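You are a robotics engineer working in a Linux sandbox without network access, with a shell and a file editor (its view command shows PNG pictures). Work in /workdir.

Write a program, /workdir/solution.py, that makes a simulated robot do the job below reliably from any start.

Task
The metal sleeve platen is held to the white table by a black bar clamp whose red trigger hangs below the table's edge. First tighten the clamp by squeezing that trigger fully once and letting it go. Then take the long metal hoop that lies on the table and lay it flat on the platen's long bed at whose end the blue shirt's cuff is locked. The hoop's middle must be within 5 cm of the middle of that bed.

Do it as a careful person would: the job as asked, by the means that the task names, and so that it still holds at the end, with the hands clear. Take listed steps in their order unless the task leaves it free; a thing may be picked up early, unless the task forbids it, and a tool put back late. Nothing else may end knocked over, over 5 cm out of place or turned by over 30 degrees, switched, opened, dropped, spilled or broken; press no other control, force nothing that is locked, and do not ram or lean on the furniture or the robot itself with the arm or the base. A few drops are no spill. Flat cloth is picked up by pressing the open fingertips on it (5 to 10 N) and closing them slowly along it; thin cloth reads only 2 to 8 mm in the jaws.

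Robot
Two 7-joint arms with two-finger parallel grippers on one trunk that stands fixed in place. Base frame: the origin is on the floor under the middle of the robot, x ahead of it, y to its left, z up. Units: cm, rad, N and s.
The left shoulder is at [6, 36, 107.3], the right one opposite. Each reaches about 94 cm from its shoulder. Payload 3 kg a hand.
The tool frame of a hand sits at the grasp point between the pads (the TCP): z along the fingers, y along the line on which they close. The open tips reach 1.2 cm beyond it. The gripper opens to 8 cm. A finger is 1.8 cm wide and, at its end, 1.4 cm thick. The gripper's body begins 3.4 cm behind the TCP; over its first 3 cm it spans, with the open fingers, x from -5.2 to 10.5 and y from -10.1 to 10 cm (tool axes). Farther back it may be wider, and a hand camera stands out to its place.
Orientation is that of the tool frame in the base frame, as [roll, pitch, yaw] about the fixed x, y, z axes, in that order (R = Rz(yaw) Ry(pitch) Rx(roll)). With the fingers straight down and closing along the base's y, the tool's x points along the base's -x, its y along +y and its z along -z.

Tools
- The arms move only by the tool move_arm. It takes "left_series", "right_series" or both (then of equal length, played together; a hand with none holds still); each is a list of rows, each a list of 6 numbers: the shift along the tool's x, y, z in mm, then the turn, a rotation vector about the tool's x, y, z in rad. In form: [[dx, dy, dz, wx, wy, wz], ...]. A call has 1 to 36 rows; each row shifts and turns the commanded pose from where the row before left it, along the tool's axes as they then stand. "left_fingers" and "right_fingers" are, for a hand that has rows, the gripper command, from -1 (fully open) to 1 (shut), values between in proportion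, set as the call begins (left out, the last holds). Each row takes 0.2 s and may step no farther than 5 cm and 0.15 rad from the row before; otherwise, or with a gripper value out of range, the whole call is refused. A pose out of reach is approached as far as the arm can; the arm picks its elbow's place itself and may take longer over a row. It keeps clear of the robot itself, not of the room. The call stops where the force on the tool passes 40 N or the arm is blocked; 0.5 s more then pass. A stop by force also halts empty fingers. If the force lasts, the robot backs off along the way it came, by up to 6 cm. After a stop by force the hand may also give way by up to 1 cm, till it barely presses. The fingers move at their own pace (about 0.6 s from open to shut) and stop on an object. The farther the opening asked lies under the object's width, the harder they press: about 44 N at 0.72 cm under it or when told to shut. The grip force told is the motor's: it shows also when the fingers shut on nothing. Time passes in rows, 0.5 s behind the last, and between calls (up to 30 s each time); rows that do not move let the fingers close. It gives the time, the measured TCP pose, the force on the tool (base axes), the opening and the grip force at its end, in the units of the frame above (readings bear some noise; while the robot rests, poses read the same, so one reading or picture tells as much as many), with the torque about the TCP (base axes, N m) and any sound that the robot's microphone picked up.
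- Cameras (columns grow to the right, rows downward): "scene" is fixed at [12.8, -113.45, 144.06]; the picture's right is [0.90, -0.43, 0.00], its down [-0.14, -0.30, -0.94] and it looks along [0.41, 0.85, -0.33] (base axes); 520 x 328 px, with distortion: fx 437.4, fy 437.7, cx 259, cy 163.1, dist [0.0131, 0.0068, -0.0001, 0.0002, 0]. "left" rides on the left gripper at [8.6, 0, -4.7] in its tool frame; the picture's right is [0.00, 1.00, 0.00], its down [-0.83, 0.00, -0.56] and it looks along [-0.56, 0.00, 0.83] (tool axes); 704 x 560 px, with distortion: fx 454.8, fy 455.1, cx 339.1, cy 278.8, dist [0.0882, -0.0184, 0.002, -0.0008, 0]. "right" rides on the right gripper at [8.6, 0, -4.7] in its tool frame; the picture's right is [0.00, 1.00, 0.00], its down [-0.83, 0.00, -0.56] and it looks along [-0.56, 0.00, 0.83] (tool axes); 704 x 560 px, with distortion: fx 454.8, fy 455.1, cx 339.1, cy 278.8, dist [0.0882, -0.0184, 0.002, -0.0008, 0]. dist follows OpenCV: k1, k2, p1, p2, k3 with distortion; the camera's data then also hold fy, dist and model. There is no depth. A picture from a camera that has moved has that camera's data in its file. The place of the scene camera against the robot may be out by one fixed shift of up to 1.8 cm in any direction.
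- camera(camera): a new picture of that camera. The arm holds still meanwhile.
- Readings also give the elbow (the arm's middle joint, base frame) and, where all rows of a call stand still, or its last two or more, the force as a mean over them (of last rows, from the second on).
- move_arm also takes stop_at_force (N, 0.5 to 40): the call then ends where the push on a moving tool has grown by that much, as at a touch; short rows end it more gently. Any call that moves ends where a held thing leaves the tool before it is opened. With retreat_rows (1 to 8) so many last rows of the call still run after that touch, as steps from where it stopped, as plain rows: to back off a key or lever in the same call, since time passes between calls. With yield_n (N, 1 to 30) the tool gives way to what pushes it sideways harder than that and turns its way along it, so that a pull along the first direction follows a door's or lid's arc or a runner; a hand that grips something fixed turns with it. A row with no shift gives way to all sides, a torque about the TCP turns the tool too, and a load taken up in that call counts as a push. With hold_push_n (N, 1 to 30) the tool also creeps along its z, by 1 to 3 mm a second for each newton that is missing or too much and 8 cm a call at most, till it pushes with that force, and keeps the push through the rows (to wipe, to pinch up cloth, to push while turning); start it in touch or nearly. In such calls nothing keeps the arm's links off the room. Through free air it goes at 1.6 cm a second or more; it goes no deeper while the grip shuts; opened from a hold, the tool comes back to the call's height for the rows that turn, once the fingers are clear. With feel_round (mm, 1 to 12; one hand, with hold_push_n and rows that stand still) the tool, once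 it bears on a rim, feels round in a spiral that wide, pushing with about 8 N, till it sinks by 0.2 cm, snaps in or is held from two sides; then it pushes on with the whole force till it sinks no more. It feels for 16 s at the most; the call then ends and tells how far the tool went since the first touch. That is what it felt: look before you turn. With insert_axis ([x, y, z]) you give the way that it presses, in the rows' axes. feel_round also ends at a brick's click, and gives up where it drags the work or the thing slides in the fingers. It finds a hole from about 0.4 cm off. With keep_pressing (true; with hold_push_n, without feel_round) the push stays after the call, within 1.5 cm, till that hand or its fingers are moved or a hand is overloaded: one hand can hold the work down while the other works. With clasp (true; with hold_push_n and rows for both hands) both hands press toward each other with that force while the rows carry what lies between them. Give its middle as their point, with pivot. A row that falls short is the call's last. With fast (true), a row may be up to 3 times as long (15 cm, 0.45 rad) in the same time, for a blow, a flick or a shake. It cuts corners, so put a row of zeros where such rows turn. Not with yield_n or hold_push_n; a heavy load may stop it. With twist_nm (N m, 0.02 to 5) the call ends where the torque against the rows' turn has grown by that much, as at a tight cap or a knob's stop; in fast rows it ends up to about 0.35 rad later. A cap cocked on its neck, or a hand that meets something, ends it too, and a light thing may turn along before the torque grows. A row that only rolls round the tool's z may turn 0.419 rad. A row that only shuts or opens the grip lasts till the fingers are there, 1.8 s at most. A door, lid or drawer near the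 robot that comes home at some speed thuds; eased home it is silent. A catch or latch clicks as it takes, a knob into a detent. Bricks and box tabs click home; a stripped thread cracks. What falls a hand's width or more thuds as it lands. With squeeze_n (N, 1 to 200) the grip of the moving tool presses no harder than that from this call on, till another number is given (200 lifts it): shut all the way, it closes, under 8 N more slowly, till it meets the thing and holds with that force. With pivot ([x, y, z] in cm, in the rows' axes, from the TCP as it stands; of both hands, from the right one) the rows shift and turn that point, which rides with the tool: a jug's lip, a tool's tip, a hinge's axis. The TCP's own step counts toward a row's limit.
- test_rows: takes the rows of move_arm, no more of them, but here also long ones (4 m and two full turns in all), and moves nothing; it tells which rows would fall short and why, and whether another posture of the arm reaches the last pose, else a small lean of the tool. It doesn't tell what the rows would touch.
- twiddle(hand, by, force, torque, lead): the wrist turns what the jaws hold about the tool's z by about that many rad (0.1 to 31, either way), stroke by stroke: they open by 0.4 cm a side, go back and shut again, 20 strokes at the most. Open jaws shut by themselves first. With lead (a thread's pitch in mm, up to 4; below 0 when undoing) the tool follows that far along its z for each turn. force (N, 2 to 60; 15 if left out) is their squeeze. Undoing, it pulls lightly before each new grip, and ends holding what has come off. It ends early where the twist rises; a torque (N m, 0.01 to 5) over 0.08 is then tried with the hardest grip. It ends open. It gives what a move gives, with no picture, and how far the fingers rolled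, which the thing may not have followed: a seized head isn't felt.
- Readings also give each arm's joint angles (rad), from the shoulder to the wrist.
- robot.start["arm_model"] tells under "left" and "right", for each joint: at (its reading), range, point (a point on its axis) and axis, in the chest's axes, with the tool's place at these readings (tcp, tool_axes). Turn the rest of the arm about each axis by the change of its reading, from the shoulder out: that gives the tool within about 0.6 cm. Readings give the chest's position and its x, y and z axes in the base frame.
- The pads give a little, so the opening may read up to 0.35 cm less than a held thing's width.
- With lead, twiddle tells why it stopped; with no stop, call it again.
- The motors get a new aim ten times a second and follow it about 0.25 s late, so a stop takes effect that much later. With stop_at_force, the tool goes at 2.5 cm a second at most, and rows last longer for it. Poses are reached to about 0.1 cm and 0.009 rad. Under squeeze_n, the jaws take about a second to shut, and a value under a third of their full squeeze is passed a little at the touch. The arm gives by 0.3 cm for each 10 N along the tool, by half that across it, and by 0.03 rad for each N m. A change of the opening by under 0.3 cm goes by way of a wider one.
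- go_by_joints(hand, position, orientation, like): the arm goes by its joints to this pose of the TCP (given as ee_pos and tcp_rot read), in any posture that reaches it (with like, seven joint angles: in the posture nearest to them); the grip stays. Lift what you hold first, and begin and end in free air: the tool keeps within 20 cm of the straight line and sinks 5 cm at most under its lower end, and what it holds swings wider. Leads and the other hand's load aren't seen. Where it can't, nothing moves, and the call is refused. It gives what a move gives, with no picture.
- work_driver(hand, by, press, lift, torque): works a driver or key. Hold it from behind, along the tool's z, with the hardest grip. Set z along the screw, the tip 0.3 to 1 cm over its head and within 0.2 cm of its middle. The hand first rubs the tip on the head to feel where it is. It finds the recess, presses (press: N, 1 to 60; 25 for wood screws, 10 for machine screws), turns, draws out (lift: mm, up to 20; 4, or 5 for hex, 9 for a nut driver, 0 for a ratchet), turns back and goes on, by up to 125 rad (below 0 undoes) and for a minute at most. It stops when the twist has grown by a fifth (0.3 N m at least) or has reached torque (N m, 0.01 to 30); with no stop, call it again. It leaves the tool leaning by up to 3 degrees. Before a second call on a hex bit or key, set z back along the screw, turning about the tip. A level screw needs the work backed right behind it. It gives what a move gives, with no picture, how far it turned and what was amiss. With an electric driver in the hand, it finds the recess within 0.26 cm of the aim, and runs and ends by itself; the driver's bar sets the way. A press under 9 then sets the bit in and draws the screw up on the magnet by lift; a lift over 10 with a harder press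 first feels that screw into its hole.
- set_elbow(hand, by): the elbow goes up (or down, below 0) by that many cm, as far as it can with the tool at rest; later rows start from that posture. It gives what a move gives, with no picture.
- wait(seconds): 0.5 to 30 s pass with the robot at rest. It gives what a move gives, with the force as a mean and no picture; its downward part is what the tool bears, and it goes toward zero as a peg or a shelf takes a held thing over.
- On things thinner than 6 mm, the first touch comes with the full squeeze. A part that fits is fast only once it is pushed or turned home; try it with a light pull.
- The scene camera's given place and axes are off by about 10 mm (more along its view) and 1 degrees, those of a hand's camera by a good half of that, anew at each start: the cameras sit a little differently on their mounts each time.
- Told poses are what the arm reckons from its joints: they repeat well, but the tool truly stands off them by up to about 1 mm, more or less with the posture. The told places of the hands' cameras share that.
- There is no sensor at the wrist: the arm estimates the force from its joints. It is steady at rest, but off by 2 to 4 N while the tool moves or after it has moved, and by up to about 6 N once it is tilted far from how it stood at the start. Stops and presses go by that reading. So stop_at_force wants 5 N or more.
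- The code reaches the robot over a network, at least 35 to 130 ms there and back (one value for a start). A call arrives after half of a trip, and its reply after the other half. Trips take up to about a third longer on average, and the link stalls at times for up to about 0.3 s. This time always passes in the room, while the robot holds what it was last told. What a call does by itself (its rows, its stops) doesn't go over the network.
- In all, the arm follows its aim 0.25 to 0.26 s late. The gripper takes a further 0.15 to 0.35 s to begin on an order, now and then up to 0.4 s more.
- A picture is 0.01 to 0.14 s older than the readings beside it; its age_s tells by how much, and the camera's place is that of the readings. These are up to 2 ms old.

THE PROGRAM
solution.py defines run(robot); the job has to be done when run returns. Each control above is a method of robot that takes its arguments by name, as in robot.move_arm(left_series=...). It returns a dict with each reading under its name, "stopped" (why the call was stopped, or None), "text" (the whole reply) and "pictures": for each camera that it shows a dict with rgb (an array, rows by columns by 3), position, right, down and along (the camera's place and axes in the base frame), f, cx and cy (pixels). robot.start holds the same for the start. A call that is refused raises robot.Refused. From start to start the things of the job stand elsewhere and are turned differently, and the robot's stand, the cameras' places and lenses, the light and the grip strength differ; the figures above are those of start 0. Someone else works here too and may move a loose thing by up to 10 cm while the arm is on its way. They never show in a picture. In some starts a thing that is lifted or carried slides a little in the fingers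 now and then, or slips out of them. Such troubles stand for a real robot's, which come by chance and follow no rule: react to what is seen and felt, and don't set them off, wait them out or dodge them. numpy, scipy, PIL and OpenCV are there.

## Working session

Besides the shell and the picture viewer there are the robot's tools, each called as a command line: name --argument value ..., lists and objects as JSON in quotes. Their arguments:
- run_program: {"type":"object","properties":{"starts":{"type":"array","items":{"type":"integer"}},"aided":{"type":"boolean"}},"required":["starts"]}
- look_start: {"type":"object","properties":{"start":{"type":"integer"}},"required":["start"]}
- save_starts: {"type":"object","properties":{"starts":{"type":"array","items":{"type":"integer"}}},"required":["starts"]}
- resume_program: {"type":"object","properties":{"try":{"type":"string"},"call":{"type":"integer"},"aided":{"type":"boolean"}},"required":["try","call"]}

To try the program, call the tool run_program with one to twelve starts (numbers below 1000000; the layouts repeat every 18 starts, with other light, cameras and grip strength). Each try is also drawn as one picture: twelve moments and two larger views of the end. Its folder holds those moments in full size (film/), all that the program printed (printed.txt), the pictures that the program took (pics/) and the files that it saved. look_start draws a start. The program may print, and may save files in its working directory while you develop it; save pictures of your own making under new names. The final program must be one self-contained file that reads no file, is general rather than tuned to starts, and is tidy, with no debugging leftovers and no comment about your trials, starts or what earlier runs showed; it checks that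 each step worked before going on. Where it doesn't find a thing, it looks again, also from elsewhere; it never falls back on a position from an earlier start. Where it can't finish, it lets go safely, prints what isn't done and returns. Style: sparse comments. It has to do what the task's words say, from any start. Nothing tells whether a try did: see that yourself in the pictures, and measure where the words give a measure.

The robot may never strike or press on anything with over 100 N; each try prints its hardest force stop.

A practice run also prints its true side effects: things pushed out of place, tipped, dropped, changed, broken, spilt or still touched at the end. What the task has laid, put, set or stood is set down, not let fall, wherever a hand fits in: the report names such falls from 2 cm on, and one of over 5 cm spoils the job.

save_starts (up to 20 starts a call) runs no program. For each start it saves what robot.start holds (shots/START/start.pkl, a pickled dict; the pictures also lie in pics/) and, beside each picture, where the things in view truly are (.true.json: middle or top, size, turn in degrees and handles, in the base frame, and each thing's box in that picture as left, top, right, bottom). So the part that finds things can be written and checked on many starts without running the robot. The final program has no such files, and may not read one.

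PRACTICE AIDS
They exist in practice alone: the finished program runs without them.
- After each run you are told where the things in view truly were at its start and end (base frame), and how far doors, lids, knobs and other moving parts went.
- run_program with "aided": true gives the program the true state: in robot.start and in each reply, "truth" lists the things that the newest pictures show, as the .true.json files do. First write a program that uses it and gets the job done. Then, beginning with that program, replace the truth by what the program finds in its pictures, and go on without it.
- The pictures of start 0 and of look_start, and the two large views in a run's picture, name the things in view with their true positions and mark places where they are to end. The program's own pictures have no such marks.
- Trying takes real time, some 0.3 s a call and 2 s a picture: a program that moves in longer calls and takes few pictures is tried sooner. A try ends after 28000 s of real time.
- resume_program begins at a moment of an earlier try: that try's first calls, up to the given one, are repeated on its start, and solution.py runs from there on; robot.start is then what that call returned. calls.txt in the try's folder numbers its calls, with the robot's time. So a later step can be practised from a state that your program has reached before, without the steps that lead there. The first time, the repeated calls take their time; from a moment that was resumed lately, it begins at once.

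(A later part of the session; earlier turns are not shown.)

run_program --starts '[540001,540003,540004,540008,540009,540010]'

```text
start 540001: the program ran to its end; ended at 120 s after 71 calls; force stops 0; side effects: none; picture: runs/035_start540001/film.png
truly, at the start (base frame, cm): clamp trigger middle [48.7, 24.6, 69.1], turned to -0.0 degrees (shut 0.0, open 24.0); sleeve hoop middle [81.2, -38.7, 90.6], turned -8.0 degrees; first sleeve bed top [74.3, 4.2, 96.8], turned 0.0 degrees; bar clamp middle [62.2, 24.6, 79.1], turned 0.0 degrees; sleeve platen middle [77.3, 24.1, 94.1], turned 0.0 degrees; clamp release button middle [54.3, 22.4, 80.6], slid to -0.0 (shut 0.0, open 0.6)
truly, at the end (base frame, cm): clamp trigger middle [48.7, 24.6, 69.1], turned to -0.0 degrees (shut 0.0, open 24.0); sleeve hoop middle [74.1, 4.0, 98.0], turned 0.0 degrees; first sleeve bed top [74.3, 4.2, 96.8], turned 0.0 degrees; bar clamp middle [62.2, 24.6, 79.1], turned 0.0 degrees; sleeve platen middle [77.3, 24.1, 94.1], turned 0.0 degrees
truly, parts that move: clamp trigger turns from 0 (shut) to 24 (open) degrees: -0 at the start, -0 to 24 on the way, -0 at the end; clamp release button slides from 0 (shut) to 6 (open) mm: -0 at the start, -0 to -0 on the way, -0 at the end; clamp jaw slides from 0 (shut) to -105 (open) mm: 0.5 at the start, 0.5 to 0.7 on the way, 0.7 at the end; first cuff lock turns from 0 (shut) to 100 (open) degrees: 0.7 at the start, 0.7 to 0.7 on the way, 0.7 at the end
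The trigger was squeezed to its stop and has sprung back.
The hoop lies 0.3 cm from the bed's middle, tilted by 1.4 degrees.

start 540003: the program ran to its end; ended at 114 s after 71 calls; force stops 0; side effects: none; picture: runs/035_start540003/film.png
truly, at the start (base frame, cm): clamp trigger middle [53.7, 24.6, 69.1], turned to -0.0 degrees (shut 0.0, open 24.0); sleeve hoop middle [85.5, -30.4, 90.6], turned -12.0 degrees; first sleeve bed top [79.3, 4.2, 96.8], turned 0.0 degrees; bar clamp middle [67.2, 24.6, 79.1], turned 0.0 degrees; sleeve platen middle [82.3, 24.1, 94.1], turned 0.0 degrees; clamp release button middle [59.3, 22.4, 80.6], slid to -0.0 (shut 0.0, open 0.6); clamp jaw middle [60.9, 24.6, 77.4], slid to 0.05 (shut 0.0, open -10.5)
truly, at the end (base frame, cm): clamp trigger middle [53.7, 24.6, 69.1], turned to -0.0 degrees (shut 0.0, open 24.0); sleeve hoop middle [79.6, 4.0, 97.8], turned 0.0 degrees; first sleeve bed top [79.3, 4.2, 96.8], turned 0.0 degrees; bar clamp middle [67.2, 24.6, 79.1], turned 0.0 degrees; sleeve platen middle [82.3, 24.1, 94.1], turned 0.0 degrees
truly, parts that move: clamp trigger turns from 0 (shut) to 24 (open) degrees: -0 at the start, -0 to 24 on the way, -0 at the end; clamp release button slides from 0 (shut) to 6 (open) mm: -0 at the start, -0 to -0 on the way, -0 at the end; clamp jaw slides from 0 (shut) to -105 (open) mm: 0.5 at the start, 0.5 to 0.7 on the way, 0.7 at the end; first cuff lock turns from 0 (shut) to 100 (open) degrees: 0.7 at the start, 0.7 to 0.7 on the way, 0.7 at the end
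The trigger was squeezed to its stop and has sprung back.
The hoop lies 0.4 cm from the bed's middle, tilted by 1.1 degrees.

start 540004: the program ran to its end; ended at 120 s after 72 calls; force stops 0; side effects: none; picture: runs/035_start540004/film.png
truly, at the start (base frame, cm): clamp trigger middle [48.7, 24.6, 69.1], turned to -0.0 degrees (shut 0.0, open 24.0); sleeve hoop middle [87.5, -35.4, 90.6], turned 165.0 degrees; first sleeve bed top [74.3, 4.2, 96.8], turned 0.0 degrees; bar clamp middle [62.2, 24.6, 79.1], turned 0.0 degrees; sleeve platen middle [77.3, 24.1, 94.1], turned 0.0 degrees; clamp release button middle [54.3, 22.4, 80.6], slid to -0.0 (shut 0.0, open 0.6); clamp jaw middle [55.9, 24.6, 77.4], slid to 0.05 (shut 0.0, open -10.5)
truly, at the end (base frame, cm): clamp trigger middle [48.7, 24.6, 69.1], turned to -0.0 degrees (shut 0.0, open 24.0); sleeve hoop middle [74.5, 4.0, 98.2], turned 179.0 degrees; first sleeve bed top [74.3, 4.2, 96.8], turned 0.0 degrees; bar clamp middle [62.2, 24.6, 79.1], turned 0.0 degrees; sleeve platen middle [77.3, 24.1, 94.1], turned 0.0 degrees
truly, parts that move: clamp trigger turns from 0 (shut) to 24 (open) degrees: -0 at the start, -0 to 24 on the way, -0 at the end; clamp release button slides from 0 (shut) to 6 (open) mm: -0 at the start, -0 to -0 on the way, -0 at the end; clamp jaw slides from 0 (shut) to -105 (open) mm: 0.5 at the start, 0.5 to 0.7 on the way, 0.7 at the end; first cuff lock turns from 0 (shut) to 100 (open) degrees: 0.7 at the start, 0.7 to 0.7 on the way, 0.7 at the end
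The trigger was squeezed to its stop and has sprung back.
The hoop lies 0.2 cm from the bed's middle, tilted by 2.3 degrees.

start 540008: the program ran to its end; ended at 116 s after 71 calls; force stops 0; side effects: none; picture: runs/035_start540008/film.png
truly, at the start (base frame, cm): clamp trigger middle [53.7, 24.6, 69.1], turned to -0.0 degrees (shut 0.0, open 24.0); sleeve hoop middle [91.8, -29.0, 90.6], turned -176.0 degrees; first sleeve bed top [79.3, 4.2, 96.8], turned 0.0 degrees; bar clamp middle [67.2, 24.6, 79.1], turned 0.0 degrees; sleeve platen middle [82.3, 24.1, 94.1], turned 0.0 degrees; clamp release button middle [59.3, 22.4, 80.6], slid to -0.0 (shut 0.0, open 0.6)
truly, at the end (base frame, cm): clamp trigger middle [53.7, 24.6, 69.1], turned to -0.0 degrees (shut 0.0, open 24.0); sleeve hoop middle [79.5, 4.0, 98.2], turned 179.0 degrees; first sleeve bed top [79.3, 4.2, 96.8], turned 0.0 degrees; bar clamp middle [67.2, 24.6, 79.1], turned 0.0 degrees; sleeve platen middle [82.3, 24.1, 94.1], turned 0.0 degrees
truly, parts that move: clamp trigger turns from 0 (shut) to 24 (open) degrees: -0 at the start, -0 to 24 on the way, -0 at the end; clamp release button slides from 0 (shut) to 6 (open) mm: -0 at the start, -0 to -0 on the way, -0 at the end; clamp jaw slides from 0 (shut) to -105 (open) mm: 0.5 at the start, 0.5 to 0.7 on the way, 0.7 at the end; first cuff lock turns from 0 (shut) to 100 (open) degrees: 0.7 at the start, 0.7 to 0.7 on the way, 0.7 at the end
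The trigger was squeezed to its stop and has sprung back.
The hoop lies 0.2 cm from the bed's middle, tilted by 2.0 degrees.

start 540009: the program ran to its end; ended at 113 s after 71 calls; force stops 0; side effects: none; picture: runs/035_start540009/film.png
truly, at the start (base frame, cm): clamp trigger middle [48.7, 24.6, 69.1], turned to -0.0 degrees (shut 0.0, open 24.0); sleeve hoop middle [83.7, -24.1, 90.6], turned 11.0 degrees; first sleeve bed top [74.3, 4.2, 96.8], turned 0.0 degrees; bar clamp middle [62.2, 24.6, 79.1], turned 0.0 degrees; sleeve platen middle [77.3, 24.1, 94.1], turned 0.0 degrees; clamp release button middle [54.3, 22.4, 80.6], slid to -0.0 (shut 0.0, open 0.6)
truly, at the end (base frame, cm): clamp trigger middle [48.7, 24.6, 69.1], turned to -0.0 degrees (shut 0.0, open 24.0); sleeve hoop middle [74.6, 4.1, 97.8], turned -1.0 degrees; first sleeve bed top [74.3, 4.2, 96.8], turned 0.0 degrees; bar clamp middle [62.2, 24.6, 79.1], turned 0.0 degrees; sleeve platen middle [77.3, 24.1, 94.1], turned 0.0 degrees
truly, parts that move: clamp trigger turns from 0 (shut) to 24 (open) degrees: -0 at the start, -0 to 24 on the way, -0 at the end; clamp release button slides from 0 (shut) to 6 (open) mm: -0 at the start, -0 to -0 on the way, -0 at the end; clamp jaw slides from 0 (shut) to -105 (open) mm: 0.5 at the start, 0.5 to 0.7 on the way, 0.7 at the end; first cuff lock turns from 0 (shut) to 100 (open) degrees: 0.7 at the start, 0.7 to 0.7 on the way, 0.7 at the end
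The trigger was squeezed to its stop and has sprung back.
The hoop lies 0.3 cm from the bed's middle, tilted by 1.1 degrees.

start 540010: the program ran to its end; ended at 116 s after 71 calls; force stops 0; side effects: none; picture: runs/035_start540010/film.png
truly, at the start (base frame, cm): clamp trigger middle [53.7, 29.6, 69.1], turned to -0.0 degrees (shut 0.0, open 24.0); sleeve hoop middle [85.4, -29.8, 90.6], turned -16.0 degrees; first sleeve bed top [79.3, 9.2, 96.8], turned 0.0 degrees; bar clamp middle [67.2, 29.6, 79.1], turned 0.0 degrees; sleeve platen middle [82.3, 29.1, 94.1], turned 0.0 degrees; clamp release button middle [59.3, 27.4, 80.6], slid to -0.0 (shut 0.0, open 0.6); clamp jaw middle [60.9, 29.6, 77.4], slid to 0.05 (shut 0.0, open -10.5)
truly, at the end (base frame, cm): clamp trigger middle [53.7, 29.6, 69.1], turned to -0.0 degrees (shut 0.0, open 24.0); sleeve hoop middle [79.3, 9.0, 98.0], turned 0.0 degrees; first sleeve bed top [79.3, 9.2, 96.8], turned 0.0 degrees; bar clamp middle [67.2, 29.6, 79.1], turned 0.0 degrees; sleeve platen middle [82.3, 29.1, 94.1], turned 0.0 degrees
truly, parts that move: clamp trigger turns from 0 (shut) to 24 (open) degrees: -0 at the start, -0 to 24 on the way, -0 at the end; clamp release button slides from 0 (shut) to 6 (open) mm: -0 at the start, -0 to -0 on the way, -0 at the end; clamp jaw slides from 0 (shut) to -105 (open) mm: 0.5 at the start, 0.5 to 0.7 on the way, 0.7 at the end; first cuff lock turns from 0 (shut) to 100 (open) degrees: 0.7 at the start, 0.7 to 0.7 on the way, 0.7 at the end
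The trigger was squeezed to its stop and has sprung back.
The hoop lies 0.2 cm from the bed's middle, tilted by 1.2 degrees.
```

View /workdir/runs/034_start3602/film.png

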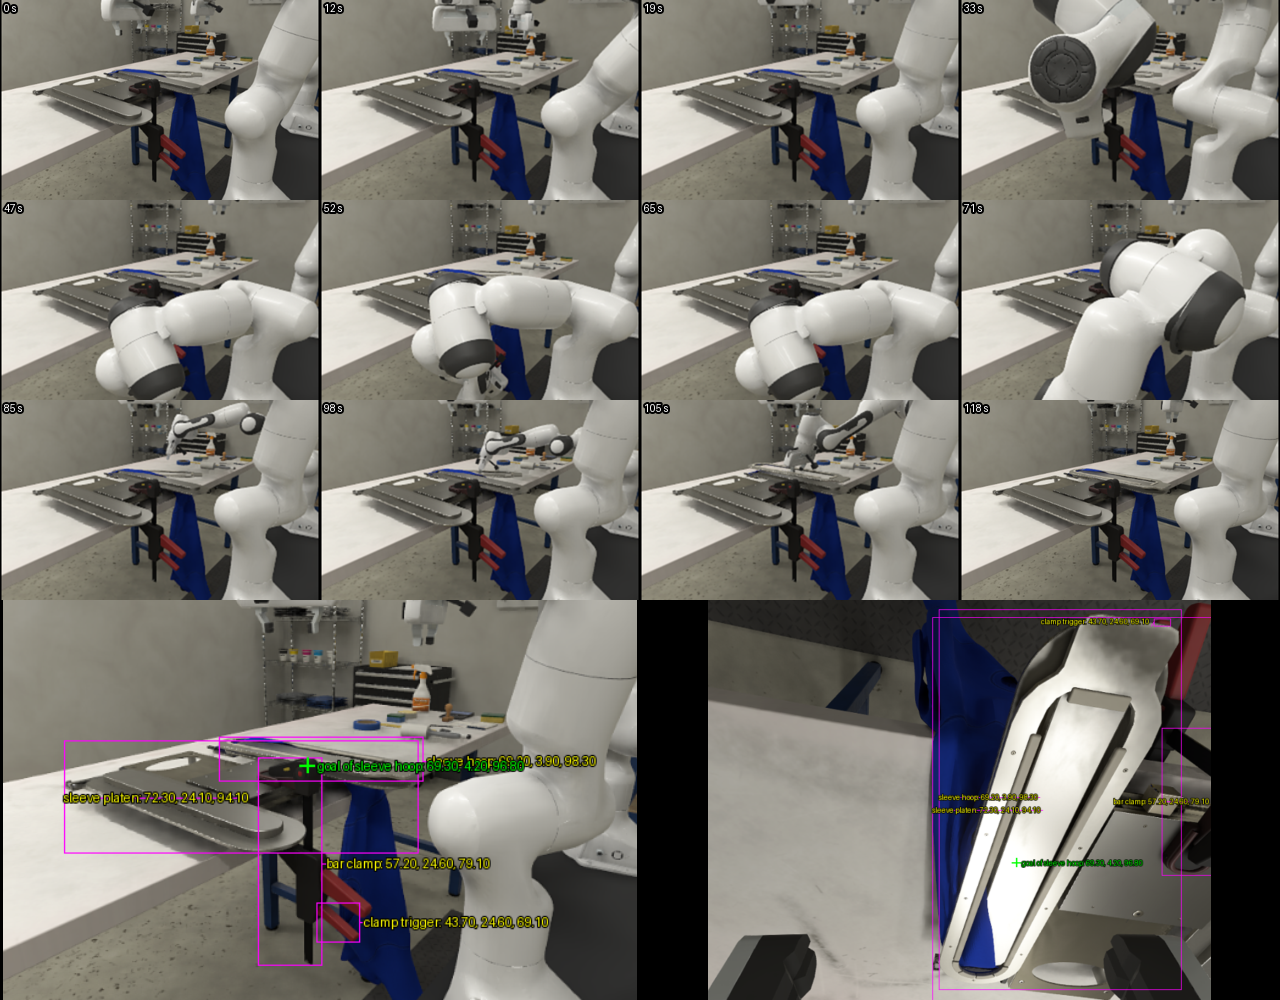

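```bash
cd /workdir && md5sum solution.py && python3 -m py_compile solution.py && echo compiled && wc -l solution.py && grep -nE "open\(|truth|imwrite|pickle|\.save\(" solution.py || true
```

```text
973395106c5d68448294e6a5a4da2e3e  solution.py
compiled
774 solution.py
```

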